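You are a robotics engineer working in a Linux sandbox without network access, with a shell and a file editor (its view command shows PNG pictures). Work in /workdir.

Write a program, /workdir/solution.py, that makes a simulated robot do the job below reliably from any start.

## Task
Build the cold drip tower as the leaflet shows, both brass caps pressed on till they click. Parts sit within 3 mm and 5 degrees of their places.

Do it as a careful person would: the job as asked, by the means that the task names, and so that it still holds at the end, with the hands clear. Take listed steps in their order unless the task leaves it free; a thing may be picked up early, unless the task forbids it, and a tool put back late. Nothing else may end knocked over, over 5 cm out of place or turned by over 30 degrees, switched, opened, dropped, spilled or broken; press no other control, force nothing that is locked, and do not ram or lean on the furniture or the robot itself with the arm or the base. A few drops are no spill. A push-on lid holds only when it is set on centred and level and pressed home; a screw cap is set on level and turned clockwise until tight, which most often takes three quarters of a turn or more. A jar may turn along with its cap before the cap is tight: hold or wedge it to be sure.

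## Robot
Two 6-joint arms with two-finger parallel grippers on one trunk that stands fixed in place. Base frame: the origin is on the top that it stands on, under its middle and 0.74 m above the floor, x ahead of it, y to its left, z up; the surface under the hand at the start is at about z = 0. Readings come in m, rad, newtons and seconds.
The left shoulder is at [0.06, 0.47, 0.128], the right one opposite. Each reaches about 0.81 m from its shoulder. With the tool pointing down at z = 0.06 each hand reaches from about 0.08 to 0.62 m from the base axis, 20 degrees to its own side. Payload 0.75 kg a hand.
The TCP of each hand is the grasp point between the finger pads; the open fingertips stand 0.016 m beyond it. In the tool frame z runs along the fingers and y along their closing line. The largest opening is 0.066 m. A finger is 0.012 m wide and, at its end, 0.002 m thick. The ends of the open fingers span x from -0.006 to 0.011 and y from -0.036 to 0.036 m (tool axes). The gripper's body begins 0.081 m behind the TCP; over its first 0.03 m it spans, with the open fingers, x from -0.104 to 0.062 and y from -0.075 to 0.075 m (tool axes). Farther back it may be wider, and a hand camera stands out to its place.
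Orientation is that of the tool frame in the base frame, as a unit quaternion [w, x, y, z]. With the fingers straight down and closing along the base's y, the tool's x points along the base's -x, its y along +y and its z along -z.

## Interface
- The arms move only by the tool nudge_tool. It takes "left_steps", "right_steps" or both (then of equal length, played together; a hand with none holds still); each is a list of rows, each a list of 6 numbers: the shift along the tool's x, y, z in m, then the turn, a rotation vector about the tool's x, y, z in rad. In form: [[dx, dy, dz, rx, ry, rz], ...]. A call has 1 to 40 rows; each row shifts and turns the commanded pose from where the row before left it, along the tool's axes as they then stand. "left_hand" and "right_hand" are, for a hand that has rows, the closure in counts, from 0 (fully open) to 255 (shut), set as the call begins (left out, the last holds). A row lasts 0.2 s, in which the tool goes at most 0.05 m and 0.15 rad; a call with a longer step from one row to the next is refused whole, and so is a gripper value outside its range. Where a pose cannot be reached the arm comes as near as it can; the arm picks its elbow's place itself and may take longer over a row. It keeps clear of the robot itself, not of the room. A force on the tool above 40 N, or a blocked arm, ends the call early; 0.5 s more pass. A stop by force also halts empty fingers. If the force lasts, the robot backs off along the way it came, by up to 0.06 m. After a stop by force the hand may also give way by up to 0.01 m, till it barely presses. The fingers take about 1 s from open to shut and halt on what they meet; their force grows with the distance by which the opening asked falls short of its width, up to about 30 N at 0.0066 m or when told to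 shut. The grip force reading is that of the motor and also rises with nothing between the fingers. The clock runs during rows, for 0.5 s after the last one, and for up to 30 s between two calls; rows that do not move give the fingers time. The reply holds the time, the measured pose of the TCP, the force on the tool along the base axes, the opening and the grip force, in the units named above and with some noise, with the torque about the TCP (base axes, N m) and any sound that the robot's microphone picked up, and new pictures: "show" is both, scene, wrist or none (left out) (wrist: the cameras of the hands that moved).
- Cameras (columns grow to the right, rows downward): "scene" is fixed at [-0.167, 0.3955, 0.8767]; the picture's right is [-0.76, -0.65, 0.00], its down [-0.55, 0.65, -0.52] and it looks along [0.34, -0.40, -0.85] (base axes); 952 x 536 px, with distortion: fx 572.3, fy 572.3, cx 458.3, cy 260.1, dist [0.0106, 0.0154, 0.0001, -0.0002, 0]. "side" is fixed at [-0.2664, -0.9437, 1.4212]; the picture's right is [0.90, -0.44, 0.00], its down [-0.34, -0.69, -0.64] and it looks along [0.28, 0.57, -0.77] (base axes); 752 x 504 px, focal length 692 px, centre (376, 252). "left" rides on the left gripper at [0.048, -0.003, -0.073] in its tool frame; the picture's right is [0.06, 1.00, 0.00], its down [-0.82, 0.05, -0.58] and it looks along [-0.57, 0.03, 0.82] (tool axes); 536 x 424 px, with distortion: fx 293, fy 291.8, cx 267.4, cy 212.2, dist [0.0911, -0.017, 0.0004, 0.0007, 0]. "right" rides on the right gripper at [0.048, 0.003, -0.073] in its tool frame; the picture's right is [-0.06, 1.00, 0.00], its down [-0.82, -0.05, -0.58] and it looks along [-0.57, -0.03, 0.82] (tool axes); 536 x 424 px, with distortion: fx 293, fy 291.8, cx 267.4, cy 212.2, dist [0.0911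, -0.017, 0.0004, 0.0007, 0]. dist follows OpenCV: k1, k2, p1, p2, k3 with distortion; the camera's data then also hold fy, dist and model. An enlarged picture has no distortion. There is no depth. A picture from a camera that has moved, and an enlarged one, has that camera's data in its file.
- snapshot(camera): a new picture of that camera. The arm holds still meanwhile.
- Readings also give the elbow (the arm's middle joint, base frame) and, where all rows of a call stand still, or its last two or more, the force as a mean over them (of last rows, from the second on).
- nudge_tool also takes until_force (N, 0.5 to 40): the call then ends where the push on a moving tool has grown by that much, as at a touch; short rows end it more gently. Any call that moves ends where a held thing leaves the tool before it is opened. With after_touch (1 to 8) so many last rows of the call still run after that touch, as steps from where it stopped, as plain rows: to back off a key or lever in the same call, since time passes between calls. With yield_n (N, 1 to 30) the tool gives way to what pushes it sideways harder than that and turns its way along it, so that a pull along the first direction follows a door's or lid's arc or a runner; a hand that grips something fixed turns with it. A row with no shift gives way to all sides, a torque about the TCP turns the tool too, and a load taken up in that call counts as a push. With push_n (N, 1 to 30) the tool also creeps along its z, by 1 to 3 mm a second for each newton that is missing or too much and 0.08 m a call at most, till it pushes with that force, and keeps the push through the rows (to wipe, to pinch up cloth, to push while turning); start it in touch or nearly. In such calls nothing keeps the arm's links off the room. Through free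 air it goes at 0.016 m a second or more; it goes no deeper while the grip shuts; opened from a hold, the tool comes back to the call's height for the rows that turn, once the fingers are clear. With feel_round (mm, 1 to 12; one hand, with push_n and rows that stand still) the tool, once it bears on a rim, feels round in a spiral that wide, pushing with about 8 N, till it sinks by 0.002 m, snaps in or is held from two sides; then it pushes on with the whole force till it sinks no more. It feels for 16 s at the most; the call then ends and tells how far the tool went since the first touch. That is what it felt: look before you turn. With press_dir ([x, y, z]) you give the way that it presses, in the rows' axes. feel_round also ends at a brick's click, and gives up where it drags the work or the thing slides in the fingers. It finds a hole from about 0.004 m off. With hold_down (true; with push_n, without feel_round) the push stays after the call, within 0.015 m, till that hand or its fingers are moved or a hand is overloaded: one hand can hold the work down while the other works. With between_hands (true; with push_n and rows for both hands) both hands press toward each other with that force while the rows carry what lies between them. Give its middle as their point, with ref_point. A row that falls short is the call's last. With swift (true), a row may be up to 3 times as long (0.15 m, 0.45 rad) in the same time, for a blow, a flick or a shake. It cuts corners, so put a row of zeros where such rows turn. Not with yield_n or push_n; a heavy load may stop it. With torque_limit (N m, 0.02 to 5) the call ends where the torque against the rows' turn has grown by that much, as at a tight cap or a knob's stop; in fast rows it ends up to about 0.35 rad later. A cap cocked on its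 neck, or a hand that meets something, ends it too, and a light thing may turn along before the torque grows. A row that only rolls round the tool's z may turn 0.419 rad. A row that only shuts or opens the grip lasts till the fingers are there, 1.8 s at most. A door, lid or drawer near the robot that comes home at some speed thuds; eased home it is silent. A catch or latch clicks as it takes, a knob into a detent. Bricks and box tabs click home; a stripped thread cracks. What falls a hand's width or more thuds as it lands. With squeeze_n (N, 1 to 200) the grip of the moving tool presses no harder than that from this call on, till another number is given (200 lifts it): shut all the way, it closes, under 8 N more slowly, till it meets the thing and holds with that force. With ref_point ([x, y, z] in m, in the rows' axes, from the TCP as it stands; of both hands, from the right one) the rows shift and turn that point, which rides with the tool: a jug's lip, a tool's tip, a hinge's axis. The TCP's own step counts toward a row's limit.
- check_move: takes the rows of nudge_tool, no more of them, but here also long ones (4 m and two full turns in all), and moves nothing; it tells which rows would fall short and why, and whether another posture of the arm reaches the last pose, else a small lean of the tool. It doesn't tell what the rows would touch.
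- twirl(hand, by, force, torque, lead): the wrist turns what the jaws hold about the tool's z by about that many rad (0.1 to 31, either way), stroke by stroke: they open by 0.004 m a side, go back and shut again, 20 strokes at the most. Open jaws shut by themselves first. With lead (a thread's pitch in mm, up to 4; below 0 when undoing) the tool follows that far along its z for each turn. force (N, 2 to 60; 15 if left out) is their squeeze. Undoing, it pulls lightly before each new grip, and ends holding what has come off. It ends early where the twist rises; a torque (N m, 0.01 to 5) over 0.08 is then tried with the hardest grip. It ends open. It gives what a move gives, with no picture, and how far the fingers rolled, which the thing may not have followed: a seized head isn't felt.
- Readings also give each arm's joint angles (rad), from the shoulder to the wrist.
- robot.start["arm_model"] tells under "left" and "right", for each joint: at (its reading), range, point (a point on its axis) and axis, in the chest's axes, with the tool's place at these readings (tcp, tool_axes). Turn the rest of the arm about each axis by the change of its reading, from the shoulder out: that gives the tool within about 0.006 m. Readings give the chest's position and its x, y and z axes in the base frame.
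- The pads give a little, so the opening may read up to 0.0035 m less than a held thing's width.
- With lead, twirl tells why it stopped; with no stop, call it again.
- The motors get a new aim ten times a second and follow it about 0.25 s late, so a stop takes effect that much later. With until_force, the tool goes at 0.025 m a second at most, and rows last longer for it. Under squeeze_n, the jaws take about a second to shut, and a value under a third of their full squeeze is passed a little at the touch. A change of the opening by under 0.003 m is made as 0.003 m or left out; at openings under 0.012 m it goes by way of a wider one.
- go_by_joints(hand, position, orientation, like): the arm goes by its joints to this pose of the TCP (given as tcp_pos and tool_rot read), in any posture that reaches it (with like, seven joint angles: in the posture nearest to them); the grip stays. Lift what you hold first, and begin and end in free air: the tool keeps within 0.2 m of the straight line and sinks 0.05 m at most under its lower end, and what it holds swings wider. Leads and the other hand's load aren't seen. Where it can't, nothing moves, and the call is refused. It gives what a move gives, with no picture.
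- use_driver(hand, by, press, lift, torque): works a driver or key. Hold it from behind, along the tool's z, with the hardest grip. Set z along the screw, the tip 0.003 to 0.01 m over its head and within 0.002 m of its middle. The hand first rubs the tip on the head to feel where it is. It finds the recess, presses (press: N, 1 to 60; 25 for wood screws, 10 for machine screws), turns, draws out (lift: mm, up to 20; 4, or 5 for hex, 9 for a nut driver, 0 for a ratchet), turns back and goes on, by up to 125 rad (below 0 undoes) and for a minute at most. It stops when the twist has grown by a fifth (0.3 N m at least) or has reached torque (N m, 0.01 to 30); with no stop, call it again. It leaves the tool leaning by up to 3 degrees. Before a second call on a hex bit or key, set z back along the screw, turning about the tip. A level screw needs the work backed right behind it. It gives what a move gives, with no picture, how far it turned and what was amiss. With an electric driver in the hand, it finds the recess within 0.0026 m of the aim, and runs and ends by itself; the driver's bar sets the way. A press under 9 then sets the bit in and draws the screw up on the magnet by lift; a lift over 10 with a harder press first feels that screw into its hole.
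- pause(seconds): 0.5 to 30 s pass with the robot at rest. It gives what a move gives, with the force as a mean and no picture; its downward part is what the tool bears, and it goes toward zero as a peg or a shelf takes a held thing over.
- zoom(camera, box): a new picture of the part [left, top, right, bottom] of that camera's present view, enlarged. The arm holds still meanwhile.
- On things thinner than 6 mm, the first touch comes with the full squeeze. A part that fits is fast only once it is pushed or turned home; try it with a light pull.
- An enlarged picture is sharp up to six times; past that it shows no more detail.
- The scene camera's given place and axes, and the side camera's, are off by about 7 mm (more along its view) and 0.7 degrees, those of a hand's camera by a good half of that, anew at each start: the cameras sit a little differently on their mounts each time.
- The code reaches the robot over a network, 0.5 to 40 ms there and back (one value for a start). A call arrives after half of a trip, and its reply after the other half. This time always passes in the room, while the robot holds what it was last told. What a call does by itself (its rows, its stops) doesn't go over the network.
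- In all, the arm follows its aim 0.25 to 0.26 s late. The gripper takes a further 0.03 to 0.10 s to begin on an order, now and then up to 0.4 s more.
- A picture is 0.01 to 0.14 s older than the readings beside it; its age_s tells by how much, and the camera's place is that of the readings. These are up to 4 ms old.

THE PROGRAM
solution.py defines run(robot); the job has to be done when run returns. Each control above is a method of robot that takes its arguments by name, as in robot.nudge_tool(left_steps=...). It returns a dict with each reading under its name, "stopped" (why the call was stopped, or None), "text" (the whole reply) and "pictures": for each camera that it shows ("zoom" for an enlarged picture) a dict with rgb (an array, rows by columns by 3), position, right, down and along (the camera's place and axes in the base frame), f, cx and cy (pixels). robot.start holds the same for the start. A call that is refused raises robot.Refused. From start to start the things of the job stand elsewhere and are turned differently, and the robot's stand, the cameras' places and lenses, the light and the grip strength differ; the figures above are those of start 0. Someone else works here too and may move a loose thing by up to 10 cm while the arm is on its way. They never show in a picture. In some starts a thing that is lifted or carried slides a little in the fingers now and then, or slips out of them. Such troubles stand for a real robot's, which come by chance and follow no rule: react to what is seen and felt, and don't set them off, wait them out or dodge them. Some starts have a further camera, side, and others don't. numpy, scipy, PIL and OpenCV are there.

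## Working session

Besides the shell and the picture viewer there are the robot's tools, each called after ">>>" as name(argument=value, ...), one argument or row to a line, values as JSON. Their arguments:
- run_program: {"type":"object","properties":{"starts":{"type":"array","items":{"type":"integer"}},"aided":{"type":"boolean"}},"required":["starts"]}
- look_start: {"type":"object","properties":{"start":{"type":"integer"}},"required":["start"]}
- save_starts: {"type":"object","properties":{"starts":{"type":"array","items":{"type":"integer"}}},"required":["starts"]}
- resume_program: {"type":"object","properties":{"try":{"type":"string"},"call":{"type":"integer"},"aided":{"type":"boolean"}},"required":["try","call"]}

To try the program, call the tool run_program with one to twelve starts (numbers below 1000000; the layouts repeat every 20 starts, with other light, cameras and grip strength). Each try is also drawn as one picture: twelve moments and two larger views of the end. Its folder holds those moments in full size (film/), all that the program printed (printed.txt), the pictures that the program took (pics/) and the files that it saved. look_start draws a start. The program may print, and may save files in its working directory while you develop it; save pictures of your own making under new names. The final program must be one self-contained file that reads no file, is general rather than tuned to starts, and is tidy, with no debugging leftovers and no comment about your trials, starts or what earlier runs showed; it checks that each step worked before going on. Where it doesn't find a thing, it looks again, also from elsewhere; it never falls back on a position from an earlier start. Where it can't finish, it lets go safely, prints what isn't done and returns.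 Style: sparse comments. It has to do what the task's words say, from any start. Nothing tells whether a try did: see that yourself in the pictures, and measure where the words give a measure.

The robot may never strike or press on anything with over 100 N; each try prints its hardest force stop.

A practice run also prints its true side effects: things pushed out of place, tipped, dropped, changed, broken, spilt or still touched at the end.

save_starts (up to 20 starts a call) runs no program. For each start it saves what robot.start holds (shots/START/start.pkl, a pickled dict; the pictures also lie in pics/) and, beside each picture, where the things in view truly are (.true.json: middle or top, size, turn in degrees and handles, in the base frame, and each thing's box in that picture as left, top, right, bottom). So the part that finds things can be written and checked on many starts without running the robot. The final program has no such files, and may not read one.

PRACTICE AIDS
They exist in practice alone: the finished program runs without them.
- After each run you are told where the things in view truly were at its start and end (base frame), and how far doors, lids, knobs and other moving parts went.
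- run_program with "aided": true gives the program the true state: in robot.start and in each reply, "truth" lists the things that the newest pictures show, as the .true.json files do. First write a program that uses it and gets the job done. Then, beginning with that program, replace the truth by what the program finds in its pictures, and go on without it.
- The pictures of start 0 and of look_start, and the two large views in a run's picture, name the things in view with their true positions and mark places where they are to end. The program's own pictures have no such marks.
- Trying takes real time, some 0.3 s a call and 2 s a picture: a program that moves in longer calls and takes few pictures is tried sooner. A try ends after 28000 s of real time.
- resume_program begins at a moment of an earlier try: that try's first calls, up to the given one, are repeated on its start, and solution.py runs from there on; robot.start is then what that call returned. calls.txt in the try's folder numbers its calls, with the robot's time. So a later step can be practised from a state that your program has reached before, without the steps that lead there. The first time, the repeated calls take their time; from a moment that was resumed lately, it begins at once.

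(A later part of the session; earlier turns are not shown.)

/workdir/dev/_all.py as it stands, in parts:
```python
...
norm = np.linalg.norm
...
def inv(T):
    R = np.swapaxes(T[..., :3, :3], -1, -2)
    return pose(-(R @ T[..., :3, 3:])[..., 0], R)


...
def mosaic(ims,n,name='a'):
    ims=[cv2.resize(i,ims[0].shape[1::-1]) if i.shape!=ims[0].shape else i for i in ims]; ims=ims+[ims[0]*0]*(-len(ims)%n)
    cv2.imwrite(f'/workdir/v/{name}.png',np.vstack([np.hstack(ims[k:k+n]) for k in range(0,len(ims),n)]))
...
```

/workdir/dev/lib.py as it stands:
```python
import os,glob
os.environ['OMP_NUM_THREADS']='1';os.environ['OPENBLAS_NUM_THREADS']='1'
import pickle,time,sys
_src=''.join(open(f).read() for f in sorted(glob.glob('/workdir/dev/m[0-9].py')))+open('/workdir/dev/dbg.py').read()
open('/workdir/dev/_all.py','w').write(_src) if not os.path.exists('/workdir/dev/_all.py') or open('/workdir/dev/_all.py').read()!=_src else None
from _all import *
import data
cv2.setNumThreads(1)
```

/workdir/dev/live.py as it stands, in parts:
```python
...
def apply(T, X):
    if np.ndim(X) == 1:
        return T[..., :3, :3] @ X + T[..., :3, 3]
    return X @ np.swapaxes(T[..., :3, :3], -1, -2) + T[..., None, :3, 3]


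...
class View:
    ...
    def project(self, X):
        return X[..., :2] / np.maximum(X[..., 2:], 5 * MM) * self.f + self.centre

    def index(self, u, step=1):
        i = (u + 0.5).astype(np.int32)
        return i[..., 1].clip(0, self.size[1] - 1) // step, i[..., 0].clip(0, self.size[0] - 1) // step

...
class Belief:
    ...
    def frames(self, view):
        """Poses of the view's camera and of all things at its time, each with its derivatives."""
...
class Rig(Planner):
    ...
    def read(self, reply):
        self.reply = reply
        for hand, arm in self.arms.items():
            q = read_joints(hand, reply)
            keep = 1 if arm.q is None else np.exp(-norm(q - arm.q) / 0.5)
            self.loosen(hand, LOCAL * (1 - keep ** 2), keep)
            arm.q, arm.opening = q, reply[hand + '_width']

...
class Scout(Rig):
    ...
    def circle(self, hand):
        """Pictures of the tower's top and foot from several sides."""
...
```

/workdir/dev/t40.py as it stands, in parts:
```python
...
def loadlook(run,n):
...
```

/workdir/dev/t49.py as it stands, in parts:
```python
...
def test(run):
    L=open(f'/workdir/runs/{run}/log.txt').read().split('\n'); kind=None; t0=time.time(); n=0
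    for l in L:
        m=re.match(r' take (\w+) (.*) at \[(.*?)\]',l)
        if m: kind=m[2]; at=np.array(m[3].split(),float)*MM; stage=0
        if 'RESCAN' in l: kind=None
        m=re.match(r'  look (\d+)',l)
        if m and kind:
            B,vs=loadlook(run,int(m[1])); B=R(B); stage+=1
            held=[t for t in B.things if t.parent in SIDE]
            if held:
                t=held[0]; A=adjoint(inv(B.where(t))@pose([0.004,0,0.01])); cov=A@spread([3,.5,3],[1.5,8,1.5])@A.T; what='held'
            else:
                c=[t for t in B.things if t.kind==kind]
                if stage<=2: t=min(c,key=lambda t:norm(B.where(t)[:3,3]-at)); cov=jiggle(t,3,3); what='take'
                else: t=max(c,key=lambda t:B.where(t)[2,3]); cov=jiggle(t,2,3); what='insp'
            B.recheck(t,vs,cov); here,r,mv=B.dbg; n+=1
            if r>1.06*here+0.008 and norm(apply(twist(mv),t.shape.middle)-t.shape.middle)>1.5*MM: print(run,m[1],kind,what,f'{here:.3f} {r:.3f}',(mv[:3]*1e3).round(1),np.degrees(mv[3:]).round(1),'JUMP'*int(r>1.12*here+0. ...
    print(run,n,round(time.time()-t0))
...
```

>>> run_program(
  starts=[90,91,92,93,94,95,96,97,98,99,100,101],
)

```text
start 90: the program ran to its end; ended at 656 s after 445 calls; force stops 0; side effects: none; picture: runs/025_start90/film.png
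truly, at the start (base frame, m): drip tower base middle [0.307, -0.021, 0.017], turned 141.0 degrees; long dark post middle [0.368, 0.33, 0.064], turned -90.0 degrees; short pale post middle [0.368, -0.31, 0.057], turned -90.0 degrees; wooden deck middle [0.436, 0.265, 0.015], turned -90.0 degrees; long dark post middle [0.368, 0.27, 0.064], turned -90.0 degrees; short pale post middle [0.368, -0.37, 0.057], turned -90.0 degrees; wooden deck middle [0.436, -0.305, 0.015], turned -90.0 degrees; glass carafe middle [0.32, 0.131, 0.04], turned 108.0 degrees; white carafe lid middle [0.152, 0.295, 0.007], turned 146.0 degrees; amber coffee chamber middle [0.286, 0.361, 0.037], turned -4.0 degrees; filter plunger middle [0.293, 0.22, 0.037], turned 22.0 degrees; black chamber lid middle [0.233, 0.285, 0.017], turned -90.0 degrees; blue water glass middle [0.243, -0.174, 0.04], turned -178.0 degrees; drip needle middle [0.333, -0.174, 0.051], turned 92.0 degrees; blue lid middle [0.272, -0.389, 0.017], turned -143.0 degrees; brass cap middle [0.297, 0.286, 0.021], turned -118.0 degrees
truly, at the end (base frame, m): drip tower base middle [0.307, -0.021, 0.017], turned 141.0 degrees; long dark post middle [0.251, 0.024, 0.074], turned -137.0 degrees; short pale post middle [0.363, -0.067, 0.161], turned -77.0 degrees; wooden deck middle [0.307, -0.021, 0.189], turned -39.0 degrees; long dark post middle [0.363, -0.067, 0.074], turned -135.0 degrees; short pale post middle [0.251, 0.024, 0.161], turned -29.0 degrees; wooden deck middle [0.308, -0.021, 0.109], turned 141.0 degrees; glass carafe middle [0.308, -0.023, 0.044], turned 84.0 degrees; white carafe lid middle [0.308, -0.022, 0.075], turned -105.0 degrees; amber coffee chamber middle [0.307, -0.022, 0.129], turned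 -35.0 degrees; filter plunger middle [0.307, -0.022, 0.145], turned 45.0 degrees; black chamber lid middle [0.307, -0.021, 0.157], turned -27.0 degrees; blue water glass middle [0.308, -0.021, 0.212], turned 149.0 degrees; drip needle middle [0.308, -0.021, 0.219], turned 144.0 degrees; blue lid middle [0.308, -0.021, 0.243], turned 148.0 degrees; brass cap middle [0.363, -0.067, 0.205], turned -44.0 degrees
The tower is built and both caps have clicked.

start 91: the program ran to its end; ended at 1810 s after 780 calls; force stops 0; side effects: none; picture: runs/025_start91/film.png
truly, at the start (base frame, m): drip tower base middle [0.265, -0.014, 0.017], turned -64.0 degrees; long dark post middle [0.361, 0.339, 0.064], turned -88.0 degrees; short pale post middle [0.368, -0.31, 0.057], turned -90.0 degrees; wooden deck middle [0.432, 0.277, 0.015], turned -88.0 degrees; long dark post middle [0.364, 0.279, 0.064], turned -88.0 degrees; short pale post middle [0.368, -0.37, 0.057], turned -90.0 degrees; wooden deck middle [0.436, -0.305, 0.015], turned -90.0 degrees; glass carafe middle [0.362, 0.179, 0.04], turned -88.0 degrees; white carafe lid middle [0.183, 0.223, 0.012], turned 179.0 degrees; amber coffee chamber middle [0.296, 0.313, 0.037], turned -89.0 degrees; filter plunger middle [0.291, 0.227, 0.037], turned -88.0 degrees; black chamber lid middle [0.211, 0.299, 0.017], turned 103.0 degrees; blue water glass middle [0.268, -0.22, 0.04], turned -90.0 degrees; drip needle middle [0.33, -0.378, 0.051], turned -173.0 degrees; blue lid middle [0.268, -0.33, 0.017], turned -90.0 degrees; brass cap middle [0.39, 0.107, 0.01], turned -1.0 degrees
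truly, at the end (base frame, m): drip tower base middle [0.265, -0.014, 0.017], turned -64.0 degrees; long dark post middle [0.234, 0.051, 0.074], turned -130.0 degrees; short pale post middle [0.234, 0.051, 0.161], turned 3.0 degrees; wooden deck middle [0.264, -0.014, 0.109], turned -65.0 degrees; long dark post middle [0.295, -0.079, 0.074], turned -144.0 degrees; short pale post middle [0.296, -0.078, 0.161], turned -51.0 degrees; wooden deck middle [0.265, -0.014, 0.189], turned -64.0 degrees; glass carafe middle [0.265, -0.014, 0.044], turned -103.0 degrees; white carafe lid middle [0.265, -0.015, 0.075], turned -66.0 degrees; amber coffee chamber middle [0.265, -0.014, 0.129], turned -113.0 degrees; filter plunger middle [0.264, -0.014, 0.145], turned -139.0 degrees; black chamber lid middle [0.265, -0.014, 0.157], turned 173.0 degrees; blue water glass middle [0.268, -0.22, 0.04], turned -90.0 degrees; drip needle middle [0.33, -0.378, 0.051], turned -173.0 degrees; blue lid middle [0.268, -0.33, 0.017], turned -90.0 degrees; brass cap middle [0.374, 0.11, 0.01], turned 133.0 degrees
plunger: the move was cut short: stopped in row 7 (left hand): the held thing left the tool; the commanded pose is now the measured one
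cap: the move was cut short: stopped in row 6 (left hand): the held thing left the tool; the commanded pose is now the measured one
cap: there is no way to take it
cap: there is no way to take it
cap: there is no way to take it
cap: there is no way to take it
cap: there is no way to take it
cap: there is no way to take it
cap: there is no way to take it
cap: there is no way to take it
cap: there is no way to take it
Not in place: cap, glass, needle, blue lid

start 92: the program ran to its end; ended at 659 s after 445 calls; force stops 0; side effects: none; picture: runs/025_start92/film.png
truly, at the start (base frame, m): drip tower base middle [0.285, 0.033, 0.017], turned -93.0 degrees; long dark post middle [0.368, 0.38, 0.064], turned -90.0 degrees; short pale post middle [0.368, -0.26, 0.057], turned -90.0 degrees; wooden deck middle [0.436, 0.315, 0.015], turned -90.0 degrees; long dark post middle [0.368, 0.32, 0.064], turned -90.0 degrees; short pale post middle [0.368, -0.32, 0.057], turned -90.0 degrees; wooden deck middle [0.436, -0.255, 0.015], turned -90.0 degrees; glass carafe middle [0.363, 0.22, 0.04], turned -90.0 degrees; white carafe lid middle [0.215, 0.269, 0.017], turned -179.0 degrees; amber coffee chamber middle [0.266, 0.475, 0.024], turned -180.0 degrees; filter plunger middle [0.294, 0.179, 0.037], turned 102.0 degrees; black chamber lid middle [0.233, 0.335, 0.017], turned -90.0 degrees; blue water glass middle [0.162, -0.026, 0.03], turned 179.0 degrees; drip needle middle [0.36, -0.166, 0.051], turned -171.0 degrees; blue lid middle [0.304, -0.361, 0.015], turned -149.0 degrees; brass cap middle [0.289, 0.232, 0.021], turned 169.0 degrees
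truly, at the end (base frame, m): drip tower base middle [0.285, 0.033, 0.017], turned -93.0 degrees; long dark post middle [0.281, -0.039, 0.074], turned -145.0 degrees; short pale post middle [0.282, -0.039, 0.161], turned -61.0 degrees; wooden deck middle [0.286, 0.033, 0.189], turned -93.0 degrees; long dark post middle [0.289, 0.105, 0.074], turned -123.0 degrees; short pale post middle [0.289, 0.105, 0.161], turned -77.0 degrees; wooden deck middle [0.285, 0.033, 0.109], turned 87.0 degrees; glass carafe middle [0.285, 0.033, 0.044], turned -107.0 degrees; white carafe lid middle [0.284, 0.033, 0.075], turned -153.0 degrees; amber coffee chamber middle [0.285, 0.033, 0.129], turned 28.0 degrees; filter plunger middle [0.285, 0.033, 0.145], turned 92.0 degrees; black chamber lid middle [0.285, 0.033, 0.157], turned 163.0 degrees; blue water glass middle [0.285, 0.034, 0.212], turned 143.0 degrees; drip needle middle [0.285, 0.034, 0.219], turned 167.0 degrees; blue lid middle [0.285, 0.034, 0.243], turned -13.0 degrees; brass cap middle [0.289, 0.105, 0.205], turned 144.0 degrees
The tower is built and both caps have clicked.

start 93: the program ran to its end; ended at 664 s after 447 calls; force stops 0; side effects: none; picture: runs/025_start93/film.png
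truly, at the start (base frame, m): drip tower base middle [0.26, 0.032, 0.017], turned -5.0 degrees; long dark post middle [0.368, 0.33, 0.064], turned -90.0 degrees; short pale post middle [0.368, -0.31, 0.057], turned -90.0 degrees; wooden deck middle [0.448, 0.341, 0.015], turned -91.0 degrees; long dark post middle [0.368, 0.27, 0.064], turned -90.0 degrees; short pale post middle [0.368, -0.37, 0.057], turned -90.0 degrees; wooden deck middle [0.442, -0.39, 0.015], turned 104.0 degrees; glass carafe middle [0.416, 0.189, 0.04], turned -13.0 degrees; white carafe lid middle [0.248, 0.139, 0.017], turned -59.0 degrees; amber coffee chamber middle [0.213, 0.335, 0.037], turned 55.0 degrees; filter plunger middle [0.293, 0.245, 0.037], turned -90.0 degrees; black chamber lid middle [0.139, 0.257, 0.007], turned 57.0 degrees; blue water glass middle [0.209, -0.088, 0.03], turned 124.0 degrees; drip needle middle [0.332, -0.185, 0.051], turned 91.0 degrees; blue lid middle [0.279, -0.37, 0.017], turned -104.0 degrees; brass cap middle [0.403, 0.09, 0.01], turned -127.0 degrees
truly, at the end (base frame, m): drip tower base middle [0.26, 0.032, 0.017], turned -5.0 degrees; long dark post middle [0.332, 0.026, 0.074], turned -113.0 degrees; short pale post middle [0.332, 0.026, 0.161], turned -16.0 degrees; wooden deck middle [0.26, 0.032, 0.189], turned -5.0 degrees; long dark post middle [0.189, 0.038, 0.074], turned -131.0 degrees; short pale post middle [0.189, 0.037, 0.161], turned 32.0 degrees; wooden deck middle [0.26, 0.032, 0.109], turned -5.0 degrees; glass carafe middle [0.261, 0.032, 0.044], turned -40.0 degrees; white carafe lid middle [0.261, 0.032, 0.075], turned -98.0 degrees; amber coffee chamber middle [0.26, 0.032, 0.129], turned 107.0 degrees; filter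 plunger middle [0.259, 0.032, 0.145], turned -108.0 degrees; black chamber lid middle [0.26, 0.032, 0.157], turned 147.0 degrees; blue water glass middle [0.259, 0.032, 0.212], turned 92.0 degrees; drip needle middle [0.259, 0.033, 0.219], turned 83.0 degrees; blue lid middle [0.259, 0.032, 0.243], turned 20.0 degrees; brass cap middle [0.189, 0.037, 0.205], turned 90.0 degrees
The tower is built and both caps have clicked.

start 94: the program ran to its end; ended at 674 s after 456 calls; force stops 0; side effects: none; picture: runs/025_start94/film.png
truly, at the start (base frame, m): drip tower base middle [0.23, -0.007, 0.017], turned -99.0 degrees; long dark post middle [0.368, 0.33, 0.064], turned -90.0 degrees; short pale post middle [0.368, -0.31, 0.057], turned -90.0 degrees; wooden deck middle [0.465, 0.315, 0.015], turned 109.0 degrees; long dark post middle [0.368, 0.27, 0.064], turned -90.0 degrees; short pale post middle [0.368, -0.37, 0.057], turned -90.0 degrees; wooden deck middle [0.436, -0.305, 0.015], turned -90.0 degrees; glass carafe middle [0.363, 0.17, 0.04], turned -90.0 degrees; white carafe lid middle [0.191, 0.24, 0.013], turned 72.0 degrees; amber coffee chamber middle [0.305, 0.428, 0.024], turned -3.0 degrees; filter plunger middle [0.307, 0.258, 0.037], turned -172.0 degrees; black chamber lid middle [0.216, 0.327, 0.017], turned -126.0 degrees; blue water glass middle [0.177, -0.158, 0.03], turned 89.0 degrees; drip needle middle [0.278, -0.393, 0.051], turned -95.0 degrees; blue lid middle [0.267, -0.294, 0.017], turned -124.0 degrees; brass cap middle [0.306, 0.162, 0.021], turned 151.0 degrees
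truly, at the end (base frame, m): drip tower base middle [0.23, -0.007, 0.017], turned -99.0 degrees; long dark post middle [0.218, -0.078, 0.074], turned -179.0 degrees; short pale post middle [0.242, 0.065, 0.161], turned -2.0 degrees; wooden deck middle [0.23, -0.006, 0.109], turned 81.0 degrees; long dark post middle [0.242, 0.065, 0.074], turned -129.0 degrees; short pale post middle [0.219, -0.078, 0.161], turned -36.0 degrees; wooden deck middle [0.23, -0.006, 0.189], turned -99.0 degrees; glass carafe middle [0.229, -0.006, 0.044], turned -113.0 degrees; white carafe lid middle [0.229, -0.007, 0.075], turned 177.0 degrees; amber coffee chamber middle [0.231, -0.007, 0.129], turned 88.0 degrees; filter plunger middle [0.23, -0.006, 0.145], turned 118.0 degrees; black chamber lid middle [0.231, -0.006, 0.157], turned 98.0 degrees; blue water glass middle [0.23, -0.007, 0.212], turned 64.0 degrees; drip needle middle [0.23, -0.007, 0.219], turned -89.0 degrees; blue lid middle [0.229, -0.007, 0.243], turned -141.0 degrees; brass cap middle [0.219, -0.078, 0.205], turned 146.0 degrees
The tower is built and both caps have clicked.

start 95: the program ran to its end; ended at 700 s after 472 calls; force stops 0; side effects: none; picture: runs/025_start95/film.png
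truly, at the start (base frame, m): drip tower base middle [0.329, -0.068, 0.017], turned -10.0 degrees; long dark post middle [0.368, 0.33, 0.064], turned -90.0 degrees; short pale post middle [0.368, -0.31, 0.057], turned -90.0 degrees; wooden deck middle [0.436, 0.265, 0.015], turned -90.0 degrees; long dark post middle [0.368, 0.27, 0.064], turned -90.0 degrees; short pale post middle [0.368, -0.37, 0.057], turned -90.0 degrees; wooden deck middle [0.461, -0.367, 0.015], turned -111.0 degrees; glass carafe middle [0.378, 0.103, 0.037], turned 28.0 degrees; white carafe lid middle [0.267, 0.182, 0.017], turned -81.0 degrees; amber coffee chamber middle [0.293, 0.325, 0.037], turned -90.0 degrees; filter plunger middle [0.293, 0.245, 0.037], turned -90.0 degrees; black chamber lid middle [0.205, 0.268, 0.017], turned 158.0 degrees; blue water glass middle [0.268, -0.22, 0.04], turned -90.0 degrees; drip needle middle [0.325, -0.222, 0.051], turned -8.0 degrees; blue lid middle [0.279, -0.304, 0.017], turned -96.0 degrees; brass cap middle [0.441, 0.118, 0.021], turned 96.0 degrees
truly, at the end (base frame, m): drip tower base middle [0.329, -0.068, 0.017], turned -10.0 degrees; long dark post middle [0.258, -0.056, 0.074], turned -140.0 degrees; short pale post middle [0.259, -0.056, 0.161], turned -43.0 degrees; wooden deck middle [0.329, -0.069, 0.109], turned -10.0 degrees; long dark post middle [0.4, -0.081, 0.074], turned -143.0 degrees; short pale post middle [0.4, -0.081, 0.161], turned -59.0 degrees; wooden deck middle [0.33, -0.068, 0.189], turned 170.0 degrees; glass carafe middle [0.328, -0.069, 0.044], turned 51.0 degrees; white carafe lid middle [0.328, -0.069, 0.075], turned -60.0 degrees; amber coffee chamber middle [0.328, -0.069, 0.129], turned 162.0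 degrees; filter plunger middle [0.328, -0.069, 0.145], turned -72.0 degrees; black chamber lid middle [0.328, -0.069, 0.157], turned -137.0 degrees; blue water glass middle [0.329, -0.067, 0.212], turned -40.0 degrees; drip needle middle [0.329, -0.067, 0.219], turned 28.0 degrees; blue lid middle [0.329, -0.067, 0.243], turned -31.0 degrees; brass cap middle [0.259, -0.056, 0.205], turned 33.0 degrees
chamber: the chamber is not where it was
The tower is built and both caps have clicked.

start 96: the program ran to its end; ended at 727 s after 481 calls; force stops 0; side effects: none; picture: runs/025_start96/film.png
truly, at the start (base frame, m): drip tower base middle [0.306, -0.084, 0.017], turned 179.0 degrees; long dark post middle [0.368, 0.33, 0.064], turned -90.0 degrees; short pale post middle [0.368, -0.31, 0.057], turned -90.0 degrees; wooden deck middle [0.436, 0.265, 0.015], turned -90.0 degrees; long dark post middle [0.368, 0.27, 0.064], turned -90.0 degrees; short pale post middle [0.368, -0.37, 0.057], turned -90.0 degrees; wooden deck middle [0.462, -0.38, 0.015], turned -60.0 degrees; glass carafe middle [0.379, 0.124, 0.04], turned -32.0 degrees; white carafe lid middle [0.226, 0.141, 0.017], turned -125.0 degrees; amber coffee chamber middle [0.293, 0.325, 0.037], turned -90.0 degrees; filter plunger middle [0.293, 0.245, 0.037], turned -90.0 degrees; black chamber lid middle [0.189, 0.285, 0.013], turned -53.0 degrees; blue water glass middle [0.141, -0.044, 0.03], turned -47.0 degrees; drip needle middle [0.295, -0.394, 0.051], turned 167.0 degrees; blue lid middle [0.268, -0.33, 0.017], turned -90.0 degrees; brass cap middle [0.371, 0.236, 0.021], turned -87.0 degrees
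truly, at the end (base frame, m): drip tower base middle [0.306, -0.084, 0.017], turned 179.0 degrees; long dark post middle [0.378, -0.085, 0.074], turned -101.0 degrees; short pale post middle [0.234, -0.083, 0.161], turned -49.0 degrees; wooden deck middle [0.306, -0.084, 0.189], turned -1.0 degrees; long dark post middle [0.234, -0.083, 0.074], turned -121.0 degrees; short pale post middle [0.378, -0.086, 0.161], turned -56.0 degrees; wooden deck middle [0.306, -0.085, 0.109], turned 179.0 degrees; glass carafe middle [0.306, -0.084, 0.044], turned -47.0 degrees; white carafe lid middle [0.306, -0.083, 0.075], turned 174.0 degrees; amber coffee chamber middle [0.305, -0.085, 0.129], turned -82.0 degrees; filter plunger middle [0.305, -0.085, 0.145], turned -68.0 degrees; black chamber lid middle [0.305, -0.085, 0.157], turned 53.0 degrees; blue water glass middle [0.306, -0.084, 0.212], turned 1.0 degrees; drip needle middle [0.305, -0.085, 0.219], turned 154.0 degrees; blue lid middle [0.306, -0.085, 0.243], turned -137.0 degrees; brass cap middle [0.234, -0.083, 0.205], turned -101.0 degrees
The tower is built and both caps have clicked.

start 97: the program ran to its end; ended at 690 s after 460 calls; force stops 1, the hardest at 42 N; side effects: none; picture: runs/025_start97/film.png
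truly, at the start (base frame, m): drip tower base middle [0.304, -0.001, 0.017], turned -31.0 degrees; long dark post middle [0.368, 0.33, 0.064], turned -90.0 degrees; short pale post middle [0.368, -0.31, 0.057], turned -90.0 degrees; wooden deck middle [0.436, 0.265, 0.015], turned -90.0 degrees; long dark post middle [0.368, 0.27, 0.064], turned -90.0 degrees; short pale post middle [0.368, -0.37, 0.057], turned -90.0 degrees; wooden deck middle [0.436, -0.305, 0.015], turned -90.0 degrees; glass carafe middle [0.363, 0.17, 0.04], turned -90.0 degrees; white carafe lid middle [0.282, 0.167, 0.017], turned -92.0 degrees; amber coffee chamber middle [0.293, 0.325, 0.037], turned -90.0 degrees; filter plunger middle [0.293, 0.245, 0.037], turned -90.0 degrees; black chamber lid middle [0.178, 0.217, 0.007], turned -95.0 degrees; blue water glass middle [0.158, -0.157, 0.03], turned 66.0 degrees; drip needle middle [0.329, -0.205, 0.051], turned 126.0 degrees; blue lid middle [0.268, -0.33, 0.017], turned -90.0 degrees; brass cap middle [0.447, 0.117, 0.021], turned 103.0 degrees
truly, at the end (base frame, m): drip tower base middle [0.304, -0.001, 0.017], turned -31.0 degrees; long dark post middle [0.366, -0.038, 0.074], turned -112.0 degrees; short pale post middle [0.367, -0.038, 0.161], turned -59.0 degrees; wooden deck middle [0.305, -0.001, 0.189], turned -31.0 degrees; long dark post middle [0.243, 0.036, 0.074], turned -120.0 degrees; short pale post middle [0.243, 0.036, 0.161], turned -37.0 degrees; wooden deck middle [0.305, -0.001, 0.109], turned 149.0 degrees; glass carafe middle [0.304, -0.002, 0.044], turned -112.0 degrees; white carafe lid middle [0.304, -0.002, 0.075], turned -94.0 degrees; amber coffee chamber middle [0.305, -0.001, 0.129], turned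 -125.0 degrees; filter plunger middle [0.304, -0.001, 0.145], turned -90.0 degrees; black chamber lid middle [0.304, -0.002, 0.157], turned 23.0 degrees; blue water glass middle [0.305, 0.0, 0.212], turned 25.0 degrees; drip needle middle [0.305, 0.0, 0.219], turned -174.0 degrees; blue lid middle [0.305, -0.001, 0.243], turned 12.0 degrees; brass cap middle [0.243, 0.036, 0.205], turned 49.0 degrees
cap: the move was cut short: stopped in row 1 (right hand): the force on the tool passed its limit at 42 N (the readings are from after the stop); the commanded pose is now the measured one
The tower is built and both caps have clicked.

start 98: the program ran to its end; ended at 622 s after 445 calls; force stops 0; side effects: none; picture: runs/025_start98/film.png
truly, at the start (base frame, m): drip tower base middle [0.296, 0.0, 0.017], turned 6.0 degrees; long dark post middle [0.368, 0.38, 0.064], turned -90.0 degrees; short pale post middle [0.369, -0.25, 0.057], turned -89.0 degrees; wooden deck middle [0.436, 0.315, 0.015], turned -90.0 degrees; long dark post middle [0.368, 0.32, 0.064], turned -90.0 degrees; short pale post middle [0.37, -0.31, 0.057], turned -89.0 degrees; wooden deck middle [0.479, -0.325, 0.014], turned -123.0 degrees; glass carafe middle [0.363, 0.22, 0.04], turned -90.0 degrees; white carafe lid middle [0.269, 0.179, 0.017], turned -53.0 degrees; amber coffee chamber middle [0.293, 0.375, 0.037], turned -90.0 degrees; filter plunger middle [0.293, 0.295, 0.037], turned -90.0 degrees; black chamber lid middle [0.182, 0.347, 0.009], turned 55.0 degrees; blue water glass middle [0.136, 0.021, 0.03], turned -161.0 degrees; drip needle middle [0.327, -0.137, 0.051], turned 114.0 degrees; blue lid middle [0.294, -0.343, 0.017], turned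 -133.0 degrees; brass cap middle [0.423, 0.167, 0.021], turned 90.0 degrees
truly, at the end (base frame, m): drip tower base middle [0.296, 0.0, 0.017], turned 6.0 degrees; long dark post middle [0.368, 0.008, 0.074], turned -131.0 degrees; short pale post middle [0.224, -0.008, 0.161], turned -34.0 degrees; wooden deck middle [0.297, 0.0, 0.109], turned 6.0 degrees; long dark post middle [0.225, -0.008, 0.074], turned -164.0 degrees; short pale post middle [0.368, 0.008, 0.161], turned -92.0 degrees; wooden deck middle [0.296, 0.0, 0.189], turned -173.0 degrees; glass carafe middle [0.295, 0.001, 0.044], turned -124.0 degrees; white carafe lid middle [0.295, 0.001, 0.075], turned -77.0 degrees; amber coffee chamber middle [0.296, 0.0, 0.129], turned -124.0 degrees; filter plunger middle [0.295, -0.001, 0.145], turned -120.0 degrees; black chamber lid middle [0.295, 0.0, 0.157], turned 168.0 degrees; blue water glass middle [0.296, 0.0, 0.212], turned -138.0 degrees; drip needle middle [0.296, 0.0, 0.219], turned 87.0 degrees; blue lid middle [0.297, 0.0, 0.243], turned -38.0 degrees; brass cap middle [0.368, 0.008, 0.205], turned 19.0 degrees
The tower is built and both caps have clicked.

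start 99: the program ran to its end; ended at 835 s after 548 calls; force stops 0; side effects: none; picture: runs/025_start99/film.png
truly, at the start (base frame, m): drip tower base middle [0.333, -0.022, 0.017], turned 107.0 degrees; long dark post middle [0.368, 0.33, 0.064], turned -90.0 degrees; short pale post middle [0.368, -0.31, 0.057], turned -90.0 degrees; wooden deck middle [0.436, 0.265, 0.015], turned -90.0 degrees; long dark post middle [0.368, 0.27, 0.064], turned -90.0 degrees; short pale post middle [0.368, -0.37, 0.057], turned -90.0 degrees; wooden deck middle [0.436, -0.305, 0.015], turned -90.0 degrees; glass carafe middle [0.363, 0.17, 0.04], turned -90.0 degrees; white carafe lid middle [0.147, 0.238, 0.007], turned 167.0 degrees; amber coffee chamber middle [0.293, 0.325, 0.037], turned -90.0 degrees; filter plunger middle [0.293, 0.245, 0.037], turned -90.0 degrees; black chamber lid middle [0.197, 0.324, 0.015], turned 122.0 degrees; blue water glass middle [0.184, -0.096, 0.03], turned 173.0 degrees; drip needle middle [0.281, -0.41, 0.041], turned 179.0 degrees; blue lid middle [0.331, -0.205, 0.017], turned 171.0 degrees; brass cap middle [0.306, 0.167, 0.021], turned 108.0 degrees
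truly, at the end (base frame, m): drip tower base middle [0.333, -0.022, 0.017], turned 107.0 degrees; long dark post middle [0.313, 0.047, 0.074], turned -119.0 degrees; short pale post middle [0.313, 0.047, 0.161], turned -32.0 degrees; wooden deck middle [0.334, -0.023, 0.109], turned -73.0 degrees; long dark post middle [0.354, -0.091, 0.074], turned -143.0 degrees; short pale post middle [0.353, -0.092, 0.161], turned -60.0 degrees; wooden deck middle [0.333, -0.022, 0.189], turned 106.0 degrees; glass carafe middle [0.334, -0.022, 0.044], turned -89.0 degrees; white carafe lid middle [0.334, -0.023, 0.075], turned -130.0 degrees; amber coffee chamber middle [0.335, -0.023, 0.129], turned -116.0 degrees; filter plunger middle [0.335, -0.022, 0.145], turned -140.0 degrees; black chamber lid middle [0.335, -0.024, 0.157], turned -90.0 degrees; blue water glass middle [0.333, -0.022, 0.212], turned 118.0 degrees; drip needle middle [0.333, -0.021, 0.219], turned -71.0 degrees; blue lid middle [0.333, -0.022, 0.243], turned -135.0 degrees; brass cap middle [0.313, 0.047, 0.205], turned 50.0 degrees
carafe: the move was cut short: stopped in row 7 (left hand): the held thing left the tool; the commanded pose is now the measured one
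deck: the move was cut short: stopped in row 7 (right hand): the held thing left the tool; the commanded pose is now the measured one
blue lid: the blue lid is not where it was
The tower is built and both caps have clicked.

start 100: the program ran to its end; ended at 1474 s after 634 calls; force stops 0; side effects: none; picture: runs/025_start100/film.png
truly, at the start (base frame, m): drip tower base middle [0.186, -0.062, 0.017], turned -9.0 degrees; long dark post middle [0.318, 0.33, 0.064], turned -90.0 degrees; short pale post middle [0.318, -0.31, 0.057], turned -90.0 degrees; wooden deck middle [0.386, 0.265, 0.015], turned -90.0 degrees; long dark post middle [0.318, 0.27, 0.064], turned -90.0 degrees; short pale post middle [0.318, -0.37, 0.057], turned -90.0 degrees; wooden deck middle [0.384, -0.233, 0.015], turned 88.0 degrees; glass carafe middle [0.327, 0.099, 0.037], turned 5.0 degrees; white carafe lid middle [0.176, 0.228, 0.017], turned 79.0 degrees; amber coffee chamber middle [0.212, 0.351, 0.037], turned 123.0 degrees; filter plunger middle [0.244, 0.196, 0.037], turned -97.0 degrees; black chamber lid middle [0.124, 0.298, 0.007], turned -166.0 degrees; blue water glass middle [0.218, -0.22, 0.04], turned -90.0 degrees; drip needle middle [0.291, -0.225, 0.051], turned -32.0 degrees; blue lid middle [0.241, -0.34, 0.017], turned -90.0 degrees; brass cap middle [0.399, 0.105, 0.011], turned 115.0 degrees
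truly, at the end (base frame, m): drip tower base middle [0.186, -0.062, 0.017], turned -9.0 degrees; long dark post middle [0.257, -0.073, 0.074], turned -150.0 degrees; short pale post middle [0.318, -0.31, 0.057], turned -90.0 degrees; wooden deck middle [0.386, 0.265, 0.015], turned -90.0 degrees; long dark post middle [0.114, -0.051, 0.074], turned 120.0 degrees; short pale post middle [0.318, -0.37, 0.057], turned -90.0 degrees; wooden deck middle [0.186, -0.063, 0.109], turned 171.0 degrees; glass carafe middle [0.186, -0.062, 0.044], turned 13.0 degrees; white carafe lid middle [0.186, -0.062, 0.075], turned 99.0 degrees; amber coffee chamber middle [0.186, -0.064, 0.129], turned -57.0 degrees; filter plunger middle [0.186, -0.064, 0.145], turned -109.0 degrees; black chamber lid middle [0.042, 0.331, 0.007], turned -162.0 degrees; blue water glass middle [0.218, -0.22, 0.04], turned -90.0 degrees; drip needle middle [0.291, -0.225, 0.051], turned -32.0 degrees; blue lid middle [0.241, -0.34, 0.017], turned -90.0 degrees; brass cap middle [0.399, 0.105, 0.011], turned 115.0 degrees
black lid: the black lid is not where it was
black lid: it is not seen
black lid: there is no way to take it
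black lid: there is no way to take it
black lid: there is no way to take it
black lid: it is not seen
black lid: there is no way to take it
black lid: there is no way to take it
black lid: it is not seen
black lid: it is not seen
Not in place: black lid, pale post, pale post, deck, cap, cap, glass, needle, blue lid

start 101: the program ran to its end; ended at 686 s after 466 calls; force stops 0; side effects: none; picture: runs/025_start101/film.png
truly, at the start (base frame, m): drip tower base middle [0.245, -0.008, 0.017], turned -149.0 degrees; long dark post middle [0.368, 0.33, 0.064], turned -90.0 degrees; short pale post middle [0.368, -0.31, 0.057], turned -90.0 degrees; wooden deck middle [0.436, 0.265, 0.015], turned -90.0 degrees; long dark post middle [0.368, 0.27, 0.064], turned -90.0 degrees; short pale post middle [0.368, -0.37, 0.057], turned -90.0 degrees; wooden deck middle [0.469, -0.4, 0.014], turned 115.0 degrees; glass carafe middle [0.363, 0.17, 0.04], turned -90.0 degrees; white carafe lid middle [0.147, 0.3, 0.007], turned -120.0 degrees; amber coffee chamber middle [0.288, 0.36, 0.037], turned -81.0 degrees; filter plunger middle [0.293, 0.245, 0.037], turned -90.0 degrees; black chamber lid middle [0.272, 0.18, 0.017], turned 151.0 degrees; blue water glass middle [0.268, -0.22, 0.04], turned -90.0 degrees; drip needle middle [0.353, -0.413, 0.041], turned -75.0 degrees; blue lid middle [0.285, -0.391, 0.017], turned 138.0 degrees; brass cap middle [0.397, 0.099, 0.01], turned -3.0 degrees
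truly, at the end (base frame, m): drip tower base middle [0.245, -0.008, 0.017], turned -149.0 degrees; long dark post middle [0.184, -0.045, 0.074], turned -173.0 degrees; short pale post middle [0.184, -0.044, 0.161], turned 1.0 degrees; wooden deck middle [0.246, -0.008, 0.109], turned -149.0 degrees; long dark post middle [0.307, 0.03, 0.074], turned -89.0 degrees; short pale post middle [0.307, 0.03, 0.161], turned -58.0 degrees; wooden deck middle [0.245, -0.007, 0.189], turned -149.0 degrees; glass carafe middle [0.246, -0.007, 0.044], turned -131.0 degrees; white carafe lid middle [0.245, -0.007, 0.075], turned -29.0 degrees; amber coffee chamber middle [0.245, -0.007, 0.129], turned -137.0 degrees; filter plunger middle [0.245, -0.008, 0.145], turned -88.0 degrees; black chamber lid middle [0.245, -0.008, 0.157], turned 133.0 degrees; blue water glass middle [0.244, -0.008, 0.212], turned -101.0 degrees; drip needle middle [0.244, -0.008, 0.219], turned -42.0 degrees; blue lid middle [0.244, -0.008, 0.243], turned -97.0 degrees; brass cap middle [0.184, -0.044, 0.205], turned -20.0 degrees
The tower is built and both caps have clicked.
```

```bash
cd /workdir; grep -B4 -A300 "!!.*left the tool" runs/025_start91/log.txt | grep -E "find|take|TROUBLE|gripped|FILL" | cut -c1-110 | sed -n '/FILL 11/,$p' | head -16; echo; sed -n '/FILL 7/,$p' runs/025_start100/log.txt | grep -E "find|take|TROUBLE" | cut -c1-110 | head -14; echo; grep -B14 -A22 "!!.*force on" runs/025_start97/log.txt | grep -v glide | cut -c1-170
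```

```text
FILL 11 cap call 322 cpu 87
 take right cap at [380.9 -191.0 10.4] lean 0 tilt 0.50
  gripped width 18.7 force 32.8 inhand [10.8 -0.0 18.5] ax [-27.7 0.0 -50.2]
FILL 12 cap call 349 cpu 91
 take left cap at [393.0 117.1 9.6] lean 90 tilt 1.35
  gripped width 18.7 force 32.9 inhand [13.1 -0.0 11.0] ax [-55.9 0.0 -12.5]
  TROUBLE the move was cut short: stopped in row 6 (left hand): the held thing left the tool; the commanded po
    find cap 0.79 ('[385.1 117.1 8.0]', 86)
  TROUBLE there is no way to take it
    find cap 0.71 ('[386.2 115.9 9.5]', 85)
    find cap 0.09 ('[239.4 -72.5 39.2]', 173)
    find cap 0.08 ('[213.7 57.2 109.5]', 91)
    find cap 0.25 ('[238.2 44.8 201.2]', 102)
    find cap 0.75 ('[384.8 116.2 7.9]', 81)
    find cap 0.07 ('[233.3 -38.9 30.5]', 11)
    find cap 0.11 ('[234.4 16.6 137.1]', 88)

 take left black lid at [125.7 296.7 -0.3] lean 0 tilt 0.50
  TROUBLE the black lid is not where it was
    find black lid 0.18 ('[186.3 -71.5 3.3]', 11)
    find black lid 0.11 ('[188.1 -63.7 8.6]', 11)
    find black lid 0.11 ('[84.2 -36.8 104.5]', 18)
    find black lid 0.07 ('[188.3 -62.2 8.1]', 10)
    find black lid 0.08 ('[187.7 -62.8 8.1]', 12)
    find black lid 0.02 ('[209.7 -12.5 112.6]', 9)
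    find black lid 0.50 ('[45.1 328.9 -1.3]', 7)
    find black lid 0.15 ('[187.2 -65.0 6.8]', 14)
    find black lid 0.04 ('[72.9 -77.8 111.1]', 20)
    find black lid 0.38 ('[45.1 327.3 13.0]', 174)
    find black lid 0.05 ('[184.5 -67.3 6.2]', 24)
    find black lid 0.03 ('[75.9 -54.4 113.1]', 25)

   steer [7.4]  -> [-0.7 -1.2 6.5] [0.1 -0.0] F [0.0 -0.8 1.2]
   steer [1.5]  -> [-0.3 -0.9 1.7] [-0.0 -0.0] F [-0.8 -1.3 2.9]
   !! 319 nudge_tool None ['heard: snap']
   pressed True [-0.1 -0.5 -0.2]
  look 62 c324 t473  l:ring0.22 l:cap0.71 r:cap0.63
FILL 12 cap call 324 cpu 84
 take right cap at [327.7 -409.7 9.7] lean 90 tilt 0.90
  look 63 c326 t482  r:cap0.57
  look 64 c328 t484  r:cap0.50
   !! 333 nudge_tool stopped in row 1 (right hand): the force on the tool passed its limit at 42 N (the readings are from after the stop); the commanded pose is now the m
  TROUBLE the move was cut short: stopped in row 1 (right hand): the force on the tool passed its limit at 42 N (the rea
 take right cap at [327.7 -410.0 9.9] lean 89 tilt 1.20
  look 65 c338 t497  r:cap0.55
  look 66 c340 t500  r:cap0.53
  gripped width 18.7 force 31.1 inhand [13.7 -0.0 12.2] ax [-53.4 0.0 -20.7]
  look 67 c347 t516  inhand [13.7 0.2 12.4] ax [-53.0 -0.8 -21.9] off [-2.2 -0.2 52.5] [1.8 0.1] l:cap0.39 r:cap0.45 r:cap0.57
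   steer [27.0]  -> [-1.2 -1.1 23.5] [-0.3 0.7] F [-0.1 -0.6 1.9]
   steer [18.0]  -> [1.1 0.3 17.4] [0.3 0.2] F [0.3 0.7 2.0]
  look 68 c351 t520  inhand [13.8 0.2 12.3] ax [-53.0 -0.6 -21.8] off [1.4 0.1 16.9] [0.2 0.1] l:cap0.50 r:cap0.50 r:cap0.62
   steer [10.9]  -> [0.0 -0.2 9.1] [0.2 0.2] F [0.8 1.1 1.0]
   steer [1.5]  -> [0.4 0.7 1.5] [0.1 0.1] F [1.4 -1.1 0.5]
   !! 356 nudge_tool None ['heard: snap']
   pressed True [0.8 2.5 -0.1]
  look 69 c361 t530  l:cap0.60 r:cap0.53 r:cap0.45
FILL 13 glass call 361 cpu 87
 take right glass at [161.5 -154.1 0.8] lean 0 tilt 0.50
  look 70 c363 t535  r:glass0.53
  look 71 c365 t538  r:glass0.52
```

```bash
cd /workdir/dev; cat t44.py | head -40; cat > t61.py <<'E'
from t40 import *
import re
ims=[]
for run,kind,pat in (('025_start91','cap','no way'),('025_start100','black lid','no way')):
    L=open(f'/workdir/runs/{run}/log.txt').read().split(pat)[0].split('\n')
    ns=[int(l.split()[1]) for l in L if l.startswith('  look')][-28:]
    p={'cap':[.374,.11,.01],'black lid':[.042,.331,0]}[kind]; c=[]
    for n in ns:
        B,vs=loadlook(run,n); v=vs[0]; X=apply(inv(B.frames(v)[0][0]),np.array(p)); u=v.project(X)
        if X[2]>0 and (u>30).all() and (u<v.size-30).all() and v.free[v.index(u)]: c.append((norm(X),n,u))
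    for d,n,u in sorted(c,key=first)[:3]:
        im=cv2.imread(f'/workdir/runs/{run}/l{n:03d}.jpg'); cv2.circle(im,tuple((u*1.5).astype(int).tolist()),45,(0,0,255),1); ims.append(cv2.resize(im,(640,506)))
mosaic(ims,3)
E
python3 t61.py
```

```text
# offline planner test with a perfect fake robot
from lib import *
import _all
LOG=[]
_all.log=lambda *a:None; _all.f1=lambda *a:''; _all.print=lambda *a:LOG.append(' '.join(map(str,a)))
class Fake(Job):
    def __init__(s,B):
        s.__dict__.update(B.__dict__); s.arms={h:Arm(h) for h in SIDE}; s.base=s.things[0]; s.clicked=False; s.seen=[]; s.reply={'left_ft_force':0,'right_ft_force':0}; s.rows=0; s.worst=(1,''); s.stale=False; s.hand='left'
        for h,a in s.arms.items(): a.q=a.aim=survey_posture(h,*SURVEY[-1]); a.opening=OPEN
        for t in s.things: t.shape=SHAPES[t.kind]
        for t in s.loose(): s.settle(t)
    def follow(s,paths,learn=True,**o):
        for h,p in paths.items():
            a=s.arms[h]; s.rows+=len(p)
            if h+'_hand' in o: a.opening=np.interp(o[h+'_hand'],[0,60,120,180,220,255],[66,50,35,19,10,0])*MM
            a.q=a.aim=p[-1]
    def grip(s,h,o): s.arms[h].opening=o
    def holds(s,h,t): s.arms[h].opening=GRIPS[t.kind][0]*MM; return True
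    def look(s,*a): return []
    def press(s,h,seat): s.clicked=True; s.steer(h,seat,0)
    def take(s,h,t,G): LOG.append(f'{t.kind[:4]}{h[0].upper()}{np.arctan2(G[:3,2]@np.cross([0,0,1],G[:3,1])*-1,-G[2,2]):.1f}'); Job.take(s,h,t,G)
    def set_down(s,h,Ts): Ts=list(Ts); T=Ts[0]; LOG.append(f'>{(T[:2,3]*1e3).round()}{lean(T):.0f}'.replace(' ','').replace('.',',')); Job.set_down(s,h,Ts)
    def survey(s,l): return True
    def rescan(s,*a): raise KeyError('rescan')
    def lookout(s,*a):
        r=Job.lookout(s,*a)
        if r is None: LOG.append('!obs')
        return r
if __name__=='__main__':
  for st in [int(x) for x in sys.argv[1:]]:
    J=Fake(pickle.load(open(f'/tmp/W{st}.pkl','rb'))); t0=time.time(); LOG.clear(); J.slots=J.lay_out()
    try:
        LOG.append(str(J.build()))
    except (Trouble,KeyError) as e: LOG.append(f'FAILED {e}')
    out=[]
    for l in LOG:
        if len(l)>18 and l in out: continue
        out.append(l)
    print(st,' '.join(f'<{l}>' if len(l)>18 else l for l in out),J.rows,round(time.time()-t0),flush=True)
```

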